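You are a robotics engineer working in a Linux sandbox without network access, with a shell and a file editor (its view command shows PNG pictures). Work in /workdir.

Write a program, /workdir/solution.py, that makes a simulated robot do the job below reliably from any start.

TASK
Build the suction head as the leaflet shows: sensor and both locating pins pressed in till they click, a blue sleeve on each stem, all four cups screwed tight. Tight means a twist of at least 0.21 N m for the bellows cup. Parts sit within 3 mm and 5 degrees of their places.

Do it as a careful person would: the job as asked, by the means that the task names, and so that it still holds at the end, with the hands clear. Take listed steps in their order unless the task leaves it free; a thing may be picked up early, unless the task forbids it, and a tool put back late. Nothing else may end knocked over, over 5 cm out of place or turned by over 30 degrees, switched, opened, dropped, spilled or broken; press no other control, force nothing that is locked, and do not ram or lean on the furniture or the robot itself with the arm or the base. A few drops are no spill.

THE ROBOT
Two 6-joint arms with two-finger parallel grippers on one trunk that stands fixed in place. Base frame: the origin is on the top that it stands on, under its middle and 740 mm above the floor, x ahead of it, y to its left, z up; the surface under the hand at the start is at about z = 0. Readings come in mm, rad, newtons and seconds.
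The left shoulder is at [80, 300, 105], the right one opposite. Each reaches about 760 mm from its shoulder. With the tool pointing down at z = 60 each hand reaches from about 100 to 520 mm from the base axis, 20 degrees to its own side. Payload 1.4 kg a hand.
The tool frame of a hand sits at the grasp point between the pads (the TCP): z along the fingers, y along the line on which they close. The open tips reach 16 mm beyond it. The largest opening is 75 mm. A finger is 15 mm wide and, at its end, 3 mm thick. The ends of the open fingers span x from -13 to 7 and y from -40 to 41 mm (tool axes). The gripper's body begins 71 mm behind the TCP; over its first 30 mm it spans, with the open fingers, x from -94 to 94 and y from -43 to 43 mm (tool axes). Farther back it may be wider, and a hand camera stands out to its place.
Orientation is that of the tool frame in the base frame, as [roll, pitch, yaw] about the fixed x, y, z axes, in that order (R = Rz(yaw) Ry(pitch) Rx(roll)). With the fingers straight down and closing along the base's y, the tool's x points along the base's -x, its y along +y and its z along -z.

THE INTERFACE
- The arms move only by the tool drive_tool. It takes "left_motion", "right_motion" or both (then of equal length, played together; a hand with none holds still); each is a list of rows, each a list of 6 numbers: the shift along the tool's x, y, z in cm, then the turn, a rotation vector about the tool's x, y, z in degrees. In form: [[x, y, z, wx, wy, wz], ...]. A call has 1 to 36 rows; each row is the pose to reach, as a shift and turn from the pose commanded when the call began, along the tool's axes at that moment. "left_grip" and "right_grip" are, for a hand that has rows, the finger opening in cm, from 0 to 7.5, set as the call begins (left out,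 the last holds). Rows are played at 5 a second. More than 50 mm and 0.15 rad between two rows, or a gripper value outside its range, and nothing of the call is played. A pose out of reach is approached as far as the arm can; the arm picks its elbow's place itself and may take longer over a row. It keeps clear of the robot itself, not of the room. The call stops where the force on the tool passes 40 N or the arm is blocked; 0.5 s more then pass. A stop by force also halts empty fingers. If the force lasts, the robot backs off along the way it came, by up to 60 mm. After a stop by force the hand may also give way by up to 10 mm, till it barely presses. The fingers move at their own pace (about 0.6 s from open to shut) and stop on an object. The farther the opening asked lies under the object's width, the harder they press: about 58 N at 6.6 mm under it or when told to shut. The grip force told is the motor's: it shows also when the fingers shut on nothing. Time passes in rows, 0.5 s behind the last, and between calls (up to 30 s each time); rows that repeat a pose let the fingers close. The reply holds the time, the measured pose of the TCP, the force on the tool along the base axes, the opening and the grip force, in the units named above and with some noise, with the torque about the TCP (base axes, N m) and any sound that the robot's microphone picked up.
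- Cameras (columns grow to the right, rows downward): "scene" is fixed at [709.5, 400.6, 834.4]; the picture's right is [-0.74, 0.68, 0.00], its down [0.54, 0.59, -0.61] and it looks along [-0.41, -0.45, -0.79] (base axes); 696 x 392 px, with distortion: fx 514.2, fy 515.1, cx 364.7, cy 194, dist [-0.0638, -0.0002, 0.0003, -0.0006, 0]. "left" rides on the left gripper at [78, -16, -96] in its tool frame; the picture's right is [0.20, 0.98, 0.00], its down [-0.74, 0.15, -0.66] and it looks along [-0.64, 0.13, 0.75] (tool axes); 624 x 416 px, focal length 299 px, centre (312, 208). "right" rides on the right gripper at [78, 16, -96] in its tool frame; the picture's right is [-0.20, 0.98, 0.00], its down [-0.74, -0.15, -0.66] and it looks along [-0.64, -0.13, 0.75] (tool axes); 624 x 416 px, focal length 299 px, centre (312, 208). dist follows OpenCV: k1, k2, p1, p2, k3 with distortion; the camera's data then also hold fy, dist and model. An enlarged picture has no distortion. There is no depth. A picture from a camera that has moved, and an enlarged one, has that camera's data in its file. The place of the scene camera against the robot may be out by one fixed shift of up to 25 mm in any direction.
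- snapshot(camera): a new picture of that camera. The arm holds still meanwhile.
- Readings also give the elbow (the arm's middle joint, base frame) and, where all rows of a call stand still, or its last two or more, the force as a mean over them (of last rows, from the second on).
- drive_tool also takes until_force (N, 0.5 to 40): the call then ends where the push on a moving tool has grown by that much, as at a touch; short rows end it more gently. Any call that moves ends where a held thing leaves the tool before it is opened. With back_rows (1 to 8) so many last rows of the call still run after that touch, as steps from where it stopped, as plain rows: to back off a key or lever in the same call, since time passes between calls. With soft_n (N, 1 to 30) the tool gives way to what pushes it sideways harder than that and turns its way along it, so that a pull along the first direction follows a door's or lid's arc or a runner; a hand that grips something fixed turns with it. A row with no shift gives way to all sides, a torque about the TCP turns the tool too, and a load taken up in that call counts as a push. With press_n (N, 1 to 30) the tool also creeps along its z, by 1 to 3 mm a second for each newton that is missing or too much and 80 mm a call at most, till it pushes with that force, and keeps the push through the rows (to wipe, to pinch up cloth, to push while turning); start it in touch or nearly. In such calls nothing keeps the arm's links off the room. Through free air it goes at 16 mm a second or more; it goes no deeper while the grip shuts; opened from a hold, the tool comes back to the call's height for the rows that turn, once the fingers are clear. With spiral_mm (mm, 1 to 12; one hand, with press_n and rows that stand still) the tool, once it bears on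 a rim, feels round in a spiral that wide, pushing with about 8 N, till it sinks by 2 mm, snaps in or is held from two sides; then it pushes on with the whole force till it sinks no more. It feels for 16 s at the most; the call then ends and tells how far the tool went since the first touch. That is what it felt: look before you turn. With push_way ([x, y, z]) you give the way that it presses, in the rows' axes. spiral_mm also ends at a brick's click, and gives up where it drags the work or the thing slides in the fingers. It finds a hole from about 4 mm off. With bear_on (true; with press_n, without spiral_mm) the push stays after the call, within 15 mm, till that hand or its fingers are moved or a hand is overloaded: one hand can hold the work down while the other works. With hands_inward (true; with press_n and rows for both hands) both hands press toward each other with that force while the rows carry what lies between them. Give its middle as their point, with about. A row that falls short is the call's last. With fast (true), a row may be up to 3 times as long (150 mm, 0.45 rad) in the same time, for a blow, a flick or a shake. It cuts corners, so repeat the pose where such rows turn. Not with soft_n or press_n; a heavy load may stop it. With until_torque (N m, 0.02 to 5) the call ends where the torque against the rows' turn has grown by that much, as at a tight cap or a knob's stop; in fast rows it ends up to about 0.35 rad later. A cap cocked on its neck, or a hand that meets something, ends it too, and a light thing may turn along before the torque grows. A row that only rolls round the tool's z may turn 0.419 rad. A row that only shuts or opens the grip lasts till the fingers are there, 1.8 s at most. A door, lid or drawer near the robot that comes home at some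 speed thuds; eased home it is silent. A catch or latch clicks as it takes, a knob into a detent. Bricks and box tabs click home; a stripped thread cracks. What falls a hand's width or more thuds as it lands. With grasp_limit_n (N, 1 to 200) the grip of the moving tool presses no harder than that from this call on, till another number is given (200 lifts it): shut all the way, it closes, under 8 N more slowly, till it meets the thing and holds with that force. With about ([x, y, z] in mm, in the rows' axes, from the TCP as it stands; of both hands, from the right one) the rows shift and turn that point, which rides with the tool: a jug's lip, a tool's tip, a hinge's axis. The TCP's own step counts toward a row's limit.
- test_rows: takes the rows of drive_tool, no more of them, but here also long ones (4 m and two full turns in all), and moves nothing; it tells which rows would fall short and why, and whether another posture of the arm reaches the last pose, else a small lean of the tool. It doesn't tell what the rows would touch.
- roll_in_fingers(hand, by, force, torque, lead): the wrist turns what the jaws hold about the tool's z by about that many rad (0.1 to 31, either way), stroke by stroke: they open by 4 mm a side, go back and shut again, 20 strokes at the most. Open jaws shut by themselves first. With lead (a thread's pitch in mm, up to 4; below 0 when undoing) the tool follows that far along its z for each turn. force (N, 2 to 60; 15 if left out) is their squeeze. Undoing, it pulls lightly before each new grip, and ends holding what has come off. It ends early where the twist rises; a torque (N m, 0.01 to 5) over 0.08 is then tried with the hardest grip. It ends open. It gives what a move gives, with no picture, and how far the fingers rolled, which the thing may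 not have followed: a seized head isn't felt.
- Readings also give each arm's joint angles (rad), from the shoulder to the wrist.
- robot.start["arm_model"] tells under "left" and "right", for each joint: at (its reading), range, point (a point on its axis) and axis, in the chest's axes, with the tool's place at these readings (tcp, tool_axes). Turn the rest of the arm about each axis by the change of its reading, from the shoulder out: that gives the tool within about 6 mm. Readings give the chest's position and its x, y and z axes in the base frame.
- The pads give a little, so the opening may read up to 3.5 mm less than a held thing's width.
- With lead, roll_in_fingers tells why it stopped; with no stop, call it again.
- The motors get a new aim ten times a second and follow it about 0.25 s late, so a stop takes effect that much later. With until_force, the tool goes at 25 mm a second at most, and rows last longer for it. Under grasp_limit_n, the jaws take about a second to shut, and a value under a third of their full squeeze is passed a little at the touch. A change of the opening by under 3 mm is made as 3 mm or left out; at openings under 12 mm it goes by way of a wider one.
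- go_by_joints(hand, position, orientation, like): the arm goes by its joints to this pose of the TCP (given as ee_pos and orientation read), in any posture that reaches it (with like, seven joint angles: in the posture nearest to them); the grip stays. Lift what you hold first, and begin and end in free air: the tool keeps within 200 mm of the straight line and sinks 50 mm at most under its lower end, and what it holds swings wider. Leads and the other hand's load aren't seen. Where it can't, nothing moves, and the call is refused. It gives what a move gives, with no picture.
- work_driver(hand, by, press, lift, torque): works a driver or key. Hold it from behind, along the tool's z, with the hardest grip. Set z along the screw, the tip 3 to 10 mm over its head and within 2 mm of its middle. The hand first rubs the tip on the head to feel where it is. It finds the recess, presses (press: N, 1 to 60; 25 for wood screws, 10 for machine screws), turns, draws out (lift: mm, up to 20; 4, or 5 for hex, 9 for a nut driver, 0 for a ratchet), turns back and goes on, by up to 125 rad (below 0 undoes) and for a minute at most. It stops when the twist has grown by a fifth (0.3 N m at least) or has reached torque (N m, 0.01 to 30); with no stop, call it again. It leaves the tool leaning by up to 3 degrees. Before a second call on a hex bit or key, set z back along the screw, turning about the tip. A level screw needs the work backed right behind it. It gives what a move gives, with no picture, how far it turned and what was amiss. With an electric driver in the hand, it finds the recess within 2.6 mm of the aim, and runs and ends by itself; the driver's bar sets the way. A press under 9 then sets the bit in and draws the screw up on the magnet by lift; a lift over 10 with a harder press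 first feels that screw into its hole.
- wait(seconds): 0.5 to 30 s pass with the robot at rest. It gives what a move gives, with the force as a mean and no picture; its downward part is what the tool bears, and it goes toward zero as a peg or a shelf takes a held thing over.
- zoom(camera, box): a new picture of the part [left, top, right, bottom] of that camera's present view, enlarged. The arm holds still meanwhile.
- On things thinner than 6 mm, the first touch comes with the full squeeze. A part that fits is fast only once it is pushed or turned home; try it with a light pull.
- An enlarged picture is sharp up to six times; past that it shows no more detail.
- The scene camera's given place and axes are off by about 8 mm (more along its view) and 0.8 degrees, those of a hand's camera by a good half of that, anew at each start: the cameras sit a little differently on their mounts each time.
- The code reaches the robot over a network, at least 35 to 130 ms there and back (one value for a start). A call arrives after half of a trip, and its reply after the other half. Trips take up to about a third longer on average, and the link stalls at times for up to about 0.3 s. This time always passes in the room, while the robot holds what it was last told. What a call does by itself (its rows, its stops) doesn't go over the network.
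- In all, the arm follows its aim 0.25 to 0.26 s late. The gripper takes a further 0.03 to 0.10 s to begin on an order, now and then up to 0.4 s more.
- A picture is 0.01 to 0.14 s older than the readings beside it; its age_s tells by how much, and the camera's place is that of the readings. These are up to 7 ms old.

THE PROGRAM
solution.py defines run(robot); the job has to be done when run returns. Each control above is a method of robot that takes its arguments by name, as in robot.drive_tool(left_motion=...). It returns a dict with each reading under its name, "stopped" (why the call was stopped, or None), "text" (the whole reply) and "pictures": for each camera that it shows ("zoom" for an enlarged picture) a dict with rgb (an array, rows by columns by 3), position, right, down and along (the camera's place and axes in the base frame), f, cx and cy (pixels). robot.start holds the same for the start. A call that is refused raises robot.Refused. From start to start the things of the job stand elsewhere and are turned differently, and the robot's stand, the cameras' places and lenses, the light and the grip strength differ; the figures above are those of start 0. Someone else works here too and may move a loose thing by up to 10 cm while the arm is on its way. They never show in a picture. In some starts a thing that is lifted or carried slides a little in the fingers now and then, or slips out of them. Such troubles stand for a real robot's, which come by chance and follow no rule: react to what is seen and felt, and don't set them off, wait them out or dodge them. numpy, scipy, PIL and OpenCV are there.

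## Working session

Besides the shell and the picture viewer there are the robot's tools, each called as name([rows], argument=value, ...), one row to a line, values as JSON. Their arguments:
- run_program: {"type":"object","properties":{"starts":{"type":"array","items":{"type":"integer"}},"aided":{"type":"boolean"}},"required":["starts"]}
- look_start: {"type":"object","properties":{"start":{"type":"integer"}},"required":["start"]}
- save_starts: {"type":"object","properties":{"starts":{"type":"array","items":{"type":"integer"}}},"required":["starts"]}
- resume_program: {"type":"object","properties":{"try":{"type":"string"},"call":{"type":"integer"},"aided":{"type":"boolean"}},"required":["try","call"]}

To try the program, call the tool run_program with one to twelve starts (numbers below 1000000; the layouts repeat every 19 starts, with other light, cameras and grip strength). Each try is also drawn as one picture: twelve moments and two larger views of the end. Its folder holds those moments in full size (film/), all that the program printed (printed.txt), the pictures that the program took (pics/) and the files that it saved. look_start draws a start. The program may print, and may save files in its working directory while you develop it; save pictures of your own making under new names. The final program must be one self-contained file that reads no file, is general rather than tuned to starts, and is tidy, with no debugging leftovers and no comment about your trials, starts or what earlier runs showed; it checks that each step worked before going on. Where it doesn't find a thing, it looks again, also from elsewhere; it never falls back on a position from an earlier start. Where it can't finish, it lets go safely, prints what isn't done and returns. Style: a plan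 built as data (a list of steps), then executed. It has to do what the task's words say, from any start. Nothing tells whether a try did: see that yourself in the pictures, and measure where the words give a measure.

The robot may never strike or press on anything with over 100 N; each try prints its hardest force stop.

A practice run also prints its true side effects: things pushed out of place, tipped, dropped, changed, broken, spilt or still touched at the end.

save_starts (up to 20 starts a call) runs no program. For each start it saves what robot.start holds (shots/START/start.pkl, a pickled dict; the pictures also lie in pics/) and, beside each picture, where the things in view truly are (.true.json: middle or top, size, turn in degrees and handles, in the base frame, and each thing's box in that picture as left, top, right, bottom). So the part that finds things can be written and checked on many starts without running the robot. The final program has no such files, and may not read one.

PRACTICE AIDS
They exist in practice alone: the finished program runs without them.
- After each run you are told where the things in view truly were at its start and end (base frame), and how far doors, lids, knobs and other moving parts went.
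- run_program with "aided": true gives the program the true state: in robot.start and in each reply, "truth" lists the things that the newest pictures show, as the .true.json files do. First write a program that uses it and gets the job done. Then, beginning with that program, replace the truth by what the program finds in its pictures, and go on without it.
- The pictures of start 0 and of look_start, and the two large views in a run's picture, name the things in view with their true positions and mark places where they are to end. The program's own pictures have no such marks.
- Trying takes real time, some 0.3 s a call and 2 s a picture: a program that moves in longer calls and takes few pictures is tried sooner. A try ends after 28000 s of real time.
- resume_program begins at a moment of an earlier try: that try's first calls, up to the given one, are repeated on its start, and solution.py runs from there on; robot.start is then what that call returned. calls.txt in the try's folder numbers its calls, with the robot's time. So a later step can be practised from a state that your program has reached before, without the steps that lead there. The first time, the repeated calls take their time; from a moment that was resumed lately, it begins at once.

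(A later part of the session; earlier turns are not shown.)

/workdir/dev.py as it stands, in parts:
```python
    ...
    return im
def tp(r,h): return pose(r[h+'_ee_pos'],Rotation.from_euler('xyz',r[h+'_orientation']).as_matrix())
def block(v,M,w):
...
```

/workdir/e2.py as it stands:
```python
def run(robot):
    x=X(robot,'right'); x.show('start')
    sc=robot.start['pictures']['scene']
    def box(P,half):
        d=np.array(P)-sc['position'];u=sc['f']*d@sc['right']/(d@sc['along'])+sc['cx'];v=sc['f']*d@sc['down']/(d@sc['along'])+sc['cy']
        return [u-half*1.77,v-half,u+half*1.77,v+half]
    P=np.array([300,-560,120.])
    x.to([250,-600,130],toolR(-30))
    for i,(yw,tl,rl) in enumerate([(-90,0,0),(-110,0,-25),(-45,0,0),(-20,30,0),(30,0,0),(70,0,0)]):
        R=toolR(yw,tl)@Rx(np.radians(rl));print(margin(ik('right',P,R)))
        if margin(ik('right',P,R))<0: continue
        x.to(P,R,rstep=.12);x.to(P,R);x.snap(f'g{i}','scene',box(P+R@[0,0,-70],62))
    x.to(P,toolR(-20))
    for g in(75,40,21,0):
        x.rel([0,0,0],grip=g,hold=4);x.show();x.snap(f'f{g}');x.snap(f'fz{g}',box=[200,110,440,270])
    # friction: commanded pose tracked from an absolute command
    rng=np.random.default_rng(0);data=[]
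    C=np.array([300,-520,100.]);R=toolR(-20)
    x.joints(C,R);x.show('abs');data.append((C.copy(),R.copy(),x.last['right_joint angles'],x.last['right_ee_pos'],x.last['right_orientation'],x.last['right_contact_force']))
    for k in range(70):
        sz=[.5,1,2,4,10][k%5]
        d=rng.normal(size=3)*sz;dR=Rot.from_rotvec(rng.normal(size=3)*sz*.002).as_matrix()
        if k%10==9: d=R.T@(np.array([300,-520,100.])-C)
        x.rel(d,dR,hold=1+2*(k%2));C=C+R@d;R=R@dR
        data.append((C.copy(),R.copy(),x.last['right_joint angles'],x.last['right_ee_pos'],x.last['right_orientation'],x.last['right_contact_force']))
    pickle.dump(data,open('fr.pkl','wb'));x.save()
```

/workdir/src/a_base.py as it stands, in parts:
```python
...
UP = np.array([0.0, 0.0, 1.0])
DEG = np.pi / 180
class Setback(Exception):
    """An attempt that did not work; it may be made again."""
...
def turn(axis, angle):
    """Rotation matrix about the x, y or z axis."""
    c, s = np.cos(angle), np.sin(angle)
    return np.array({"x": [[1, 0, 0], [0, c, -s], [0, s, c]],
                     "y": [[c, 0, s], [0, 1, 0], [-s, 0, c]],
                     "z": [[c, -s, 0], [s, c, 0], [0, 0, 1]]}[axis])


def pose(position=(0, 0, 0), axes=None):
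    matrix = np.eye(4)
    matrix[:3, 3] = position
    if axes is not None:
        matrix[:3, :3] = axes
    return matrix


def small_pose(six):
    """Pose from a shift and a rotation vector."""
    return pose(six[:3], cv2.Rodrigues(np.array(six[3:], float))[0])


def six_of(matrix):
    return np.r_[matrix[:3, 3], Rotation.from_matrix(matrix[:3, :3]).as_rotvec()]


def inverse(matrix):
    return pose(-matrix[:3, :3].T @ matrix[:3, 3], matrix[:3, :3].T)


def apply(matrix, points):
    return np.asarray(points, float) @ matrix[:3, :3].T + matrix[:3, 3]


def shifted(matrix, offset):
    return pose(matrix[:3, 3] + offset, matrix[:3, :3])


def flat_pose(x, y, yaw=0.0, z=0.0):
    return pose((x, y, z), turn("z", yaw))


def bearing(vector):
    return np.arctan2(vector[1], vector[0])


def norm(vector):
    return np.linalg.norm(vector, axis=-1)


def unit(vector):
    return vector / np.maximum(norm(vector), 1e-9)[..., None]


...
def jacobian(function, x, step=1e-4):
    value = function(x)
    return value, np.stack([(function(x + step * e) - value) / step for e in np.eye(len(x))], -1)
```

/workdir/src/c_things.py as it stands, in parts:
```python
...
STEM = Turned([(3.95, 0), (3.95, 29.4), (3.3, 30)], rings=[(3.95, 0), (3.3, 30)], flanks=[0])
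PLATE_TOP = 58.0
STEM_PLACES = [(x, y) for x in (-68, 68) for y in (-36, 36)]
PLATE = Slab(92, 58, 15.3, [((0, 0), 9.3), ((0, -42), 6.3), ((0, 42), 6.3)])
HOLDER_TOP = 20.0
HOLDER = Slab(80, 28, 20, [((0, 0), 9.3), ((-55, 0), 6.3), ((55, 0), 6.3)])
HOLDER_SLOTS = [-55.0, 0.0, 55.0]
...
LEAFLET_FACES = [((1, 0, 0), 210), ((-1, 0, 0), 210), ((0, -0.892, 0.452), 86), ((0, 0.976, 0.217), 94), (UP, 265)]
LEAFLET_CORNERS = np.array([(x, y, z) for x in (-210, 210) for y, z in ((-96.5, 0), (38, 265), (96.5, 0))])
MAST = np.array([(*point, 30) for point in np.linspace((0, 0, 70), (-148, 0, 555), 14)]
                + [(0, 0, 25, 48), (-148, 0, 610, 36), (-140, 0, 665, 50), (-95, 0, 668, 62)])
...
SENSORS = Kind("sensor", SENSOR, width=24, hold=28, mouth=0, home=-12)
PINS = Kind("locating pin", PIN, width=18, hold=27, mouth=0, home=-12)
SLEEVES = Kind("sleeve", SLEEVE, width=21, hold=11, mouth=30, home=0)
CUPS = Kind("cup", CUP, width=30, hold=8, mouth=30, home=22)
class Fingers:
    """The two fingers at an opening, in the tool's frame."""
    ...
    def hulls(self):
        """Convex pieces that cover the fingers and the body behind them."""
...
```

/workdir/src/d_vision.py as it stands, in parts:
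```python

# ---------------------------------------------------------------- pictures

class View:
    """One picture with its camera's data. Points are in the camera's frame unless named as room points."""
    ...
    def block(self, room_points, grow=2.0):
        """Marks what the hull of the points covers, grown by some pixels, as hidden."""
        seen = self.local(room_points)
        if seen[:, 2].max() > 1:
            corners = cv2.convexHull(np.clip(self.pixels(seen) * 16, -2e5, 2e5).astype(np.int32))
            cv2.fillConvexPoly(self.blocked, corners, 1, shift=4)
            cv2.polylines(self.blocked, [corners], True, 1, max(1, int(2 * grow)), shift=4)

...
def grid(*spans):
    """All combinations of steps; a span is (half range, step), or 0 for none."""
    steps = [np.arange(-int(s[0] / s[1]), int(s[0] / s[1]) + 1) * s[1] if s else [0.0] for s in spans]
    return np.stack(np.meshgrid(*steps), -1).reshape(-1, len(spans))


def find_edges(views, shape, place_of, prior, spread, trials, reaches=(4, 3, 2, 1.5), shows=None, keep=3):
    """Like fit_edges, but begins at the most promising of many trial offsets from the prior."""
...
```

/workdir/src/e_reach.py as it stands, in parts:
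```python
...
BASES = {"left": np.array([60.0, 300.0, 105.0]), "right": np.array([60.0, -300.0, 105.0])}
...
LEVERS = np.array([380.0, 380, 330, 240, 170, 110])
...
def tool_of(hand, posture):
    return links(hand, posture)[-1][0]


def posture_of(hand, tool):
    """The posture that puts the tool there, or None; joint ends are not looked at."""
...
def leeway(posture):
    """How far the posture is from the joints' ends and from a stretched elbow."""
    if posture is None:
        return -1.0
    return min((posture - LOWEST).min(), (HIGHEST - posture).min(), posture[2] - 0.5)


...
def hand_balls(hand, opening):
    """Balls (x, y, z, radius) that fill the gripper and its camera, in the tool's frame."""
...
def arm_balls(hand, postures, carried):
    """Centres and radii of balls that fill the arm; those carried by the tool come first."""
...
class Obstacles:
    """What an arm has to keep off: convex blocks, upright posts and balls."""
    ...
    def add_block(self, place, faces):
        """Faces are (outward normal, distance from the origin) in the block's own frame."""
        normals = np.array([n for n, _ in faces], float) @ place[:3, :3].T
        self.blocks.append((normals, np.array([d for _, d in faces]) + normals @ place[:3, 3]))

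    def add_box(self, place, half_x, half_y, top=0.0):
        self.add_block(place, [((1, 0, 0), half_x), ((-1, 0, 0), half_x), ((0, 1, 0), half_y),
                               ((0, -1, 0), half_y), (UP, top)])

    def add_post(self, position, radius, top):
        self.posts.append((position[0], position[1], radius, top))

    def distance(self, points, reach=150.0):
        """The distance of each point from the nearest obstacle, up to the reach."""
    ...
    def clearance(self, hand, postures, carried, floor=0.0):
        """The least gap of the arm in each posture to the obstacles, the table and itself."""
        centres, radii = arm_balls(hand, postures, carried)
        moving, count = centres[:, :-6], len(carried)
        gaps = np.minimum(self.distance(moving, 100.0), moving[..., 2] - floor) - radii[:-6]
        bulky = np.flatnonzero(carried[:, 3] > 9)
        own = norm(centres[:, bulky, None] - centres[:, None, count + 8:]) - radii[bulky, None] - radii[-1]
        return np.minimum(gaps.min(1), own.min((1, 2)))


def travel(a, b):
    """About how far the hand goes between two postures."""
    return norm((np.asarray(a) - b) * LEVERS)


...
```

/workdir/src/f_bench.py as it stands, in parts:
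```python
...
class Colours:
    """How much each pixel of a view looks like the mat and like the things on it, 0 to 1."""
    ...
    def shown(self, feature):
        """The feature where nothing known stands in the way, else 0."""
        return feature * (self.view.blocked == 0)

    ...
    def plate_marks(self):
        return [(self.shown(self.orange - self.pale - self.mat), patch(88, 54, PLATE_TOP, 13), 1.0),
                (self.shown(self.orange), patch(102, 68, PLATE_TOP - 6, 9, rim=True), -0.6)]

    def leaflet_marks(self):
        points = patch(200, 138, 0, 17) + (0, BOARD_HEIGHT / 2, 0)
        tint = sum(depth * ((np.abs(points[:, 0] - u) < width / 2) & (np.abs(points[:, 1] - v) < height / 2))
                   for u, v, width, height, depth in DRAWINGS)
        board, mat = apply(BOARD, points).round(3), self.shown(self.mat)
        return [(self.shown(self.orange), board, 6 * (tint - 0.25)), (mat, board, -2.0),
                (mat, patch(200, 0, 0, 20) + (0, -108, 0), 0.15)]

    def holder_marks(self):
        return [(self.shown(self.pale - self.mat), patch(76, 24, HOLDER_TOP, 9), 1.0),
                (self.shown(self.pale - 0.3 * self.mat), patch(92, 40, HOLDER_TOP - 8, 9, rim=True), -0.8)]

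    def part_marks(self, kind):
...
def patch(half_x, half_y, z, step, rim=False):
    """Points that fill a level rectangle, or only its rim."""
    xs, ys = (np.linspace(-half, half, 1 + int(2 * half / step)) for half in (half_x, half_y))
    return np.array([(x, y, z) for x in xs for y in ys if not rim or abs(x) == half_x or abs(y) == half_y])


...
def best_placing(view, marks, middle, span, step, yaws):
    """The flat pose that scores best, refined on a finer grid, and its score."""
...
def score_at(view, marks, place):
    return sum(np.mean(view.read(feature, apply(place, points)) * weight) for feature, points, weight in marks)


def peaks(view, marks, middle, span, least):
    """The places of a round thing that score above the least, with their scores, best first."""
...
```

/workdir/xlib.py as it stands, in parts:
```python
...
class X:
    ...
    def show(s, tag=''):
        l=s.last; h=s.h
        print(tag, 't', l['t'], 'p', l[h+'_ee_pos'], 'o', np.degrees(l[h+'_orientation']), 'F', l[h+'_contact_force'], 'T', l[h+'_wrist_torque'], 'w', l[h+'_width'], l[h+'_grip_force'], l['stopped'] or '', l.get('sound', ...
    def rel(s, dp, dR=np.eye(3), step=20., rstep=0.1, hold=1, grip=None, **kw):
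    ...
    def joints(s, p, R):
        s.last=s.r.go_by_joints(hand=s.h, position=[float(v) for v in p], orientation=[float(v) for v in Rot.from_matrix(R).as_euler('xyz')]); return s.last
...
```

```bash
cd /workdir && cat >> src/f_bench.py <<'E'


# ---------------------------------------------------------------- what is known of the bench

@dataclass(eq=False)
class Part:
    """A part that is not yet built in. Its place is the pose of its foot, off by up to doubt."""
    kind: Kind
    place: np.ndarray
    doubt: float
    slot: float = None
    failures: int = 0

    @property
    def middle(self):
        return apply(self.place, UP * self.kind.shape.height / 2)

    @property
    def lying(self):
        return self.place[2, 2] < 0.7


class Bench:
    """The plate (the pose of its top), the leaflet, the holder and the parts, as last seen."""

    def __init__(self):
        self.plate = self.leaflet = self.holder = None
        self.parts, self.built = [], []
        self.doubt = 30.0

    def fixtures(self):
        """The turned things on the plate, in its frame."""
        covered = [seat for kind, seat in self.built if kind is CUPS]
        return ([(STEM, pose((*seat, 0))) for seat in STEM_PLACES if seat not in covered]
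                + [(kind.shape, pose((*seat, kind.home))) for kind, seat in self.built])

    def set_holder(self, place, doubt):
        if self.holder is None:
            self.parts += [Part(PINS if slot else SENSORS, place, doubt, slot) for slot in HOLDER_SLOTS]
        elif place[:3, 0] @ self.holder[:3, 0] < 0:
            place = place @ flat_pose(0, 0, np.pi)
        self.holder = place
        for part in self.parts:
            if part.slot is not None:
                part.place, part.doubt = place @ pose((part.slot, 0, -HOLDER_DEPTH)), doubt

    def find_plate(self, view, colours):
        """Finds the plate and the leaflet in a view of the whole bench; tells whether it did."""
        place, score = best_placing(view, colours.plate_marks(), (300, 0), 450, 9, np.arange(0, 180, 6) * DEG)
        self.plate = shifted(place, UP * PLATE_TOP)
        self.block_plate(view)
        facing = [yaw for yaw in np.arange(0, 360, 6) * DEG
                  if (place - view.camera)[:3, 3] @ turn("z", yaw)[:, 1] > -100]
        self.leaflet, leaflet_score = best_placing(view, colours.leaflet_marks(), place[:2, 3], 450, 12, facing)
        if self.plate[:3, 1] @ self.leaflet[:3, 1] < 0:
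            self.plate = self.plate @ flat_pose(0, 0, np.pi)
        return score > 0.4 and leaflet_score > 0.2

    def block_plate(self, view):
        view.block(apply(self.plate, np.vstack([PLATE.corners, PLATE.corners - UP * 22])))
        for side in (-1, 1):
            view.block(apply(self.plate, FITTING * (side, 1, 1)))
        for shape, place in self.fixtures():
            view.block(apply(self.plate @ place, shape.hull()))

    def survey(self, view, doubt, wide=False):
        """Takes in what a view shows; only a wide one shows enough of the leaflet to place it."""
        colours = Colours(view)
        self.block_plate(view)
        if wide:
            self.leaflet = self.followed(view, colours.leaflet_marks(), self.leaflet, 12, 0.3, 0.03)
        view.block(apply(self.leaflet, LEAFLET_CORNERS * (1.04, 1.08, 1.02)))
        self.survey_holder(view, colours, doubt)
        for kind, least in ((SLEEVES, 0.4), (CUPS, 0.7)):
            self.survey_parts(view, colours, kind, least, doubt)

    @staticmethod
    def followed(view, marks, place, step, least, gain):
        """The place of a thing that may have been moved: a new one only if that fits plainly better."""
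        yaws = bearing(place[:, 0]) + np.arange(-42, 43, 6) * DEG
        found, score = best_placing(view, marks, place[:2, 3], 130, step, yaws)
        return found if score > max(least, score_at(view, marks, place) + gain) else place

    def survey_holder(self, view, colours, doubt):
        marks = colours.holder_marks()
        if self.holder is None:
            place, score = best_placing(view, marks, self.plate[:2, 3], 450, 6, np.arange(0, 180, 7.5) * DEG)
            if score < 0.42:
                return
            self.set_holder(shifted(place, UP * HOLDER_TOP), doubt)
        known = flat_pose(*self.holder[:2, 3], bearing(self.holder[:, 0]))
        place = self.followed(view, marks, known, 6, 0.42, 0.15)
        if place is not known:
            self.set_holder(shifted(place, UP * HOLDER_TOP), doubt)
        view.block(apply(self.holder, HOLDER.hull() * 1.05))
        for part in self.parts:
            if part.slot is not None:
                view.block(apply(part.place, part.kind.shape.hull() * (1.4, 1.4, 1.05)))

    def survey_parts(self, view, colours, kind, least, doubt):
        eye, seen = view.camera[:3, 3], []
        for position, _ in peaks(view, colours.part_marks(kind), self.plate[:2, 3], 540, least):
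            if eye[2] - kind.shape.height < 0.35 * norm(eye - position):
                continue
            known = [(norm((p.middle - position)[:2]), p) for p in self.parts if p.kind is kind and p not in seen]
            gap, part = min(known, key=lambda pair: pair[0], default=(np.inf, None))
            if gap > 32:
                part = Part(kind, pose(position), doubt)
                self.parts.append(part)
            elif doubt < part.doubt or gap > 2.5 * doubt:
                part.place, part.doubt = pose(position), doubt
            seen.append(part)
        bare = colours.shown(colours.mat)
        self.parts = [p for p in self.parts if p.kind is not kind or p in seen
                      or view.read(bare, p.middle + patch(6, 6, 0, 4)).mean() < 0.85]

    def obstacles(self, without=None):
        found = Obstacles()
        grow = self.doubt
        found.add_box(self.plate, PLATE.half[0] + grow, PLATE.half[1] + grow)
        found.add_box(self.plate, FITTING[:, 0].max() + grow, 8 + grow)
        for shape, place in self.fixtures():
            top = apply(self.plate @ place, UP * shape.height)
            found.add_post(top, shape.radius + grow, top[2])
        found.add_block(self.leaflet, [(normal, far + 8 + 0.6 * grow) for normal, far in LEAFLET_FACES])
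        unseen = (inverse(self.plate) @ self.leaflet)[1, 3] + 100
        found.add_block(self.plate, [((0, -1, 0), -unseen)])
        if self.holder is not None:
            found.add_box(self.holder, *HOLDER.half)
        for part in self.parts:
            if part is not without:
                shape = part.kind.shape
                radius, top = np.hypot(shape.radius, part.lying * shape.height / 2), part.middle[2] * 2
                found.add_post(part.middle, radius + part.doubt / 2, top if part.lying else part.place[2, 3] + shape.height)
        found.add_post((0, 0), 45, 110)
        found.balls = MAST[:8]
        return found
E
python - <<'E'
s=open('/workdir/src/c_things.py').read()
s=s.replace("HOLDER_TOP = 20.0\n","FITTING = np.array([(x, y, z) for x in (90, 116) for y in (-8, 8) for z in (-16, 0)], float)\nHOLDER_TOP, HOLDER_DEPTH = 20.0, 12.0\n")
open('/workdir/src/c_things.py','w').write(s)
s=open('/workdir/src/e_reach.py').read()
s=s.replace('''        gaps = np.minimum(self.distance(moving, 100.0), moving[..., 2] - floor) - radii[:-6]
''','''        above = moving[..., 2] - floor + 12 * (radii[:-6] < 3.5) * (floor == 0)
        gaps = np.minimum(self.distance(moving, 100.0), above) - radii[:-6]
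''').replace('''        """The least gap of the arm in each posture to the obstacles, the table and itself."""''','''        """The least gap of the arm in each posture to the obstacles, the floor and itself.

        The fingertips may come close to the table itself.
        """''')
open('/workdir/src/e_reach.py','w').write(s)
E
cat > src/g_arm.py <<'E'


# ---------------------------------------------------------------- one arm

FRICTION = np.array([3.0, 10.5, 9.5, 6.0, 5.0, 6.5]) / 1000
STIFFNESS = np.array([80.0, 80.0, 80.0, 10.0, 10.0, 10.0])
OPEN = 75.0
# What calibration finds: the joints' offsets, the tool's residual pose, and x, y, yaw of the plate.
FAULTS_EXPECTED = np.array([0, 0, 0, 0, 0, 0, 0, 0, -3, 0, -0.007, 0])
FAULTS_SPREAD = np.array([0.006, 0.01, 0.015, 0.045, 0.025, 0.03, 1, 1, 1.5, 0.005, 0.005, 0.005])


class Arm:
    """An arm with soft joints. Its postures and poses are true ones: readings plus calibration."""

    def __init__(self, robot, hand):
        self.robot, self.hand = robot, hand
        self.faults, self.sightings = FAULTS_EXPECTED.copy(), []
        self.take_readings(robot.start)
        self.aim, self.opening = self.read, OPEN
        self.told_mount = inverse(tool_of(hand, self.read)) @ View(robot.start["pictures"][hand]).told
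        self.mount, self.mount_fits = self.told_mount, []
        self.held = self.grip = None

    def take_readings(self, reply):
        axes = Rotation.from_euler("xyz", reply[self.hand + "_orientation"]).as_matrix()
        self.read = posture_of(self.hand, pose(reply[self.hand + "_ee_pos"], axes))
        self.width = reply[self.hand + "_width"]
        self.force = np.array(reply[self.hand + "_contact_force"])
        self.torque = np.array(reply[self.hand + "_wrist_torque"])
        self.heard = reply["text"].partition("heard")[2].split("\n")[0]

    @property
    def posture(self):
        return self.read + self.faults[:6]

    @property
    def tool(self):
        return self.tool_in(self.posture)

    def tool_in(self, posture):
        return tool_of(self.hand, posture) @ small_pose(self.faults[6:])

    def posture_for(self, tool, tipping=0.0):
        """The posture for the tool's pose, tipped outward by up to so much if need be; or None."""
        back = inverse(small_pose(self.faults[6:]))
        axis = unit(np.cross(tool[:3, 3] - BASES[self.hand], UP))
        for angle in np.arange(0, tipping + 1e-6, 2 * DEG):
            tipped = pose(tool[:3, 3], cv2.Rodrigues(axis * angle)[0] @ tool[:3, :3])
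            posture = posture_of(self.hand, tipped @ back)
            if posture is not None and leeway(posture - self.faults[:6]) > 0.03:
                return posture
        return None

    def column(self, tool, heights, straight=0.0):
        """Postures with the tool raised by these heights, unturned up to straight; or None."""
        postures = []
        for height in heights:
            postures.append(self.posture_for(shifted(tool, UP * height), 0.5 * DEG * max(height - straight, 0)))
            if postures[-1] is None:
                return None
        return postures

    def carried(self, opening, kind=None, grip=None):
        """Balls that fill the hand and what it holds."""
        balls = hand_balls(self.hand, opening)
        if kind is not None:
            radius = kind.shape.radius
            axis = np.linspace(0.7 * radius, kind.shape.height - 0.7 * radius, 4)[:, None] * UP
            balls = np.vstack([balls, np.c_[apply(grip, axis), np.full(4, radius)]])
        return np.c_[apply(small_pose(self.faults[6:]), balls[:, :3]), balls[:, 3]]

    def balls(self):
        """Balls that fill the whole arm as it stands."""
        centres, radii = arm_balls(self.hand, self.posture, self.carried(self.width))
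        return np.vstack([np.c_[centres[0], radii], [(*BASES[self.hand][:2], 30, 50)]])

    # -- moving

    def drive(self, aims, opening=None, **options):
        """Commands the joints through these readings, one row each."""
        while len(aims):
            back = inverse(tool_of(self.hand, self.aim))
            rows = [six_of(back @ tool_of(self.hand, aim)) / np.repeat([10, DEG], 3) for aim in aims[:36]]
            order = {self.hand + "_motion": np.round(rows, 4).tolist()}
            if opening is not None:
                self.opening, order[self.hand + "_grip"], opening = opening, float(opening) / 10, None
            reply = self.robot.drive_tool(**order, **options)
            self.take_readings(reply)
            self.aim, aims = aims[:36][-1], aims[36:]
            if reply["stopped"]:
                self.aim = self.read
                raise Setback(f"the {self.hand} arm stopped: {reply['stopped']}")

    def follow(self, path, step=24.0, opening=None, push=None):
        """Leads the joints along the postures, each ahead by its friction.

        A push is a further lead of the joints, built up on the way; with one, the hand may be held back.
        """
        start = before = turning = self.posture
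        slack = np.clip(self.aim - self.read, -FRICTION, FRICTION)
        lead, aims, way = self.aim - self.read - slack, [], np.sign(slack)
        for goal in path:
            count = int(max(travel(before, goal) / step, np.abs(goal - before).sum() / 0.13)) + 1
            for posture in np.linspace(before, goal, count + 1)[1:]:
                moving = np.abs(posture - before) > 2e-5
                turning = np.where(moving & (np.sign(posture - before) != way), before, turning)
                way = np.where(moving, np.sign(posture - before), way)
                slack = np.clip(slack + 60 * (posture - before), -FRICTION, FRICTION)
                aims.append(posture - self.faults[:6] + slack)
                before = posture
        aims = np.array(aims) + np.linspace(lead, np.zeros(6) if push is None else push, len(aims) + 1)[1:]
        self.drive(self.in_rows(aims) + [aims[-1]], opening)
        if push is None:
            sliding = ((self.posture - turning) * way > 1e-3) & ((self.posture != start) | (turning != start))
            self.aim = self.read + np.where(sliding, way * FRICTION, np.clip(self.aim - self.read, -FRICTION, FRICTION))

    def in_rows(self, aims, step=45.0):
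        """The aims, with more between them where one row would be too long."""
        rows = [self.aim]
        for aim in aims:
            change = six_of(inverse(tool_of(self.hand, rows[-1])) @ tool_of(self.hand, aim))
            count = int(max(norm(change[:3]) / step, norm(change[3:]) / 0.14)) + 1
            rows += list(np.linspace(rows[-1], aim, count + 1)[1:])
        return rows[1:]

    def set_fingers(self, opening):
        self.drive([self.aim] * 3, opening)

    def lead_for(self, point, force=(0, 0, 0), torque=(0, 0, 0)):
        """How far the joints have to be led to bear on a point of the tool with a force and a torque."""
        tool = self.tool

        def motion(posture):
            moved = self.tool_in(posture)
            return np.r_[apply(moved, point) / 1000, six_of(moved @ inverse(tool))[3:]]

        return np.r_[force, torque] @ jacobian(motion, self.posture)[1] / STIFFNESS

    def ease_onto(self, tool):
        """Comes down to the pose so that every joint arrives as it moves when the tool goes on down."""
        ends = self.column(tool, (0, 6))
        if ends is None:
            raise Setback("a pose is out of reach")
        goal, way = ends[0], ends[0] - ends[1]
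        lead_in = np.where(way >= 0, 1, -1) * np.maximum(np.abs(way), 2.5 / LEVERS)
        self.follow([goal - lead_in, goal - 0.5 * lead_in], step=5)
        self.follow([goal], step=3)

    # -- looking

    def look(self, *boxes):
        """The hand camera's picture, then enlargements of these boxes."""
        pictures = [self.robot.snapshot(camera=self.hand)["pictures"][self.hand]]
        pictures += [self.robot.zoom(camera=self.hand, box=box)["pictures"]["zoom"] for box in boxes]
        views = [View(picture) for picture in pictures]
        self.read = posture_of(self.hand, views[0].told @ inverse(self.told_mount))
        if len(self.mount_fits) < 3 and self.width > OPEN - 1:
            self.find_mount(views[0])
        for view in views:
            view.camera = self.tool @ self.mount
            for hull in Fingers(self.width).hulls():
                view.block(apply(self.tool, hull), 2 * view.f / views[0].f)
        return views

    def box_round(self, room_points, margin=12):
        """The box of the hand camera's picture that will show these points."""
        seen = apply(inverse(self.tool @ self.mount), room_points)
        size = np.array(self.robot.start["pictures"][self.hand]["rgb"].shape[1::-1])
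        pixels = seen[:, :2] / np.maximum(seen[:, 2:], 1) * self.robot.start["pictures"][self.hand]["f"] + size / 2
        half = size * np.clip(((np.ptp(pixels, axis=0) / 2 + margin) / size).max(), 0.12, 0.5)
        middle = np.clip((pixels.min(0) + pixels.max(0)) / 2, half, size - half)
        return [int(v) for v in (*(middle - half), *(middle + half))]

    def find_mount(self, view):
        """Finds how the camera sits on the hand from where it shows the open fingers."""
        fit = find_edges([view], Fingers(OPEN), lambda x: inverse(self.told_mount @ small_pose(x)), np.zeros(6),
                         np.array([3, 3, 5, 0.006, 0.006, 0.006]), grid((9, 1), (9, 1), (12, 4), 0, 0, 0))
        if fit.share > 0.7:
            self.mount_fits.append(fit.x)
            self.mount = self.told_mount @ small_pose(np.median(self.mount_fits, 0))

    def calibrate(self, plate, spread):
        """Fits the arm's faults and the plate's place to all sightings of the plate; returns that place."""
        def misfit(x):
            placed, gaps = plate @ flat_pose(*x[12:]), []
            for read, seen in self.sightings:
                camera = tool_of(self.hand, read + x[:6]) @ small_pose(x[6:12]) @ self.mount
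                gaps.append(six_of(inverse(placed) @ camera @ seen) / np.repeat([0.6, 0.004], 3))
            gaps = np.array(gaps)
            return np.r_[(gaps / (1 + np.mean(gaps ** 2, 1, keepdims=True) / 4) ** 0.25).ravel(),
                         (x - np.r_[FAULTS_EXPECTED, 0, 0, 0]) / np.r_[FAULTS_SPREAD, spread]]

        x = np.r_[self.faults, 0, 0, 0]
        for _ in range(5):
            gaps, slope = jacobian(misfit, x, 1e-6)
            x = x - np.linalg.lstsq(slope, gaps, rcond=None)[0]
        self.faults = x[:12]
        return plate @ flat_pose(*x[12:])
E
grep -n "heard" runs/006_start1/printed.txt | head; cat runs/006_start1/printed.txt | sed -n 1,30p
```

```text
17:    ['the right tool went since the first touch: [-0.7, 0.0, -5.8]', 'heard: snap', 'stopped in row 9 (right hand): it sank and bears again, or is held from two sides; the commanded pose is now the measured one']
start t 0.0 p [159.4, -541.9, 123.3] o [-179.28   -0.29  179.74] F [1.0, 0.3, -0.3] T [0.0, -0.03, 0.01] w 75.0 0.0  
sen grip t 12.4 p [401.3, -415.2, 48.0] o [-178.42   -2.81 -178.71] F [-0.5, 0.3, 2.1] T [-0.02, -0.01, -0.01] w 22.4 60.1  
lift t 14.1 p [399.1, -414.8, 66.1] o [-178.71   -3.78 -178.59] F [-0.4, 0.5, -1.7] T [-0.01, 0.0, -0.04] w 22.4 59.9  
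    []
hover t 19.9 p [316.1, -289.1, 107.5] o [-178.19   -2.98 -178.42] F [0.4, 0.2, 0.3] T [-0.04, 0.01, -0.01] w 22.4 60.4  
touch t 21.8 p [314.8, -289.1, 97.7] o [-178.08   -2.98 -178.42] F [-0.4, 0.1, -1.1] T [-0.01, -0.02, -0.01] w 22.4 59.9 stopped in row 6 (right hand): the force on the tool changed by as much as was asked; the commanded pose now lies on the row's line, as far along as the tool got 
    ["stopped in row 6 (right hand): the force on the tool changed by as much as was asked; the commanded pose now lies on the row's line, as far along as the tool got"]
spiral t 39.0 p [316.7, -291.2, 97.1] o [-180.02   -4.81 -178.53] F [1.2, 1.4, 9.9] T [0.1, -0.02, -0.01] w 22.4 60.5  
    ['the right tool went since the first touch: [1.4, -1.2, -0.1]']
pin grip t 51.7 p [383.6, -465.6, 42.7] o [-178.48   -2.69 -178.3 ] F [-0.3, 1.1, 1.2] T [0.02, -0.03, -0.01] w 16.8 59.4  
lift t 53.3 p [379.2, -464.2, 62.0] o [-179.28   -4.18 -178.42] F [-0.6, -0.3, -1.8] T [-0.02, 0.01, 0.0] w 16.8 60.3  
    []
hover t 59.6 p [360.1, -290.3, 106.1] o [-177.96   -2.69 -178.48] F [0.3, 0.5, -0.6] T [0.02, 0.01, 0.05] w 16.8 59.5  
touch t 62.0 p [359.1, -291.1, 86.3] o [-177.9    -1.78 -178.59] F [0.6, -0.5, -0.4] T [0.01, -0.03, 0.03] w 16.8 60.1 stopped in row 8 (right hand): the force on the tool changed by as much as was asked; the commanded pose now lies on the row's line, as far along as the tool got 
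    ["stopped in row 8 (right hand): the force on the tool changed by as much as was asked; the commanded pose now lies on the row's line, as far along as the tool got"]
spiral t 65.8 p [358.4, -291.2, 79.9] o [-177.9    -0.4  -178.59] F [1.0, 0.7, -0.1] T [0.03, 0.04, 0.01] w 16.8 59.3 stopped in row 9 (right hand): it sank and bears again, or is held from two sides; the commanded pose is now the measured one 
    ['the right tool went since the first touch: [-0.7, 0.0, -5.8]', 'heard: snap', 'stopped in row 9 (right hand): it sank and bears again, or is held from two sides; the commanded pose is now the measured one']
slv grip t 78.5 p [255.8, -425.6, 16.9] o [-178.08   -2.52 -178.53] F [-0.4, 0.0, 3.1] T [0.04, -0.02, -0.02] w 19.6 59.7  
lift t 80.2 p [250.9, -423.3, 39.6] o [-178.71   -3.84 -178.59] F [-0.9, 0.1, -0.9] T [-0.03, -0.02, -0.01] w 19.6 60.4  
    []
hover t 86.0 p [353.7, -357.3, 111.1] o [-178.36   -2.98 -178.36] F [0.1, 1.1, 0.2] T [-0.05, 0.03, 0.01] w 19.6 59.5  
touch t 87.6 p [351.2, -357.1, 105.9] o [-178.36   -2.98 -178.36] F [-1.8, 0.7, -1.0] T [0.0, 0.02, 0.01] w 19.6 59.8 stopped in row 5 (right hand): the force on the tool changed by as much as was asked; the commanded pose now lies on the row's line, as far along as the tool got 
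    ["stopped in row 5 (right hand): the force on the tool changed by as much as was asked; the commanded pose now lies on the row's line, as far along as the tool got"]
spiral t 105.0 p [352.5, -359.1, 105.4] o [-179.39   -4.18 -178.71] F [0.1, 2.6, 11.1] T [0.0, -0.07, -0.01] w 19.6 60.7  
    ['the right tool went since the first touch: [0.7, -0.3, 0.1]']
cup grip t 117.7 p [174.9, -430.0, 17.1] o [-179.91   -2.81 -178.59] F [-0.4, 1.4, 7.6] T [0.13, -0.09, 0.0] w 28.6 59.8  
lift t 119.4 p [174.7, -430.0, 34.8] o [-179.62   -2.69 -178.59] F [0.7, 0.4, -0.7] T [0.01, -0.05, 0.02] w 28.6 59.5  
    []
hover t 126.3 p [355.6, -357.8, 111.3] o [-178.19   -2.58 -178.3 ] F [-0.4, 0.2, 1.2] T [-0.03, 0.01, 0.01] w 28.6 60.0  
touch t 127.9 p [355.3, -357.8, 105.3] o [-178.3    -2.81 -178.36] F [-0.4, 0.2, -0.4] T [-0.02, -0.02, 0.0] w 28.6 60.2 stopped in row 4 (right hand): the force on the tool changed by as much as was asked; the commanded pose now lies on the row's line, as far along as the tool got 
```

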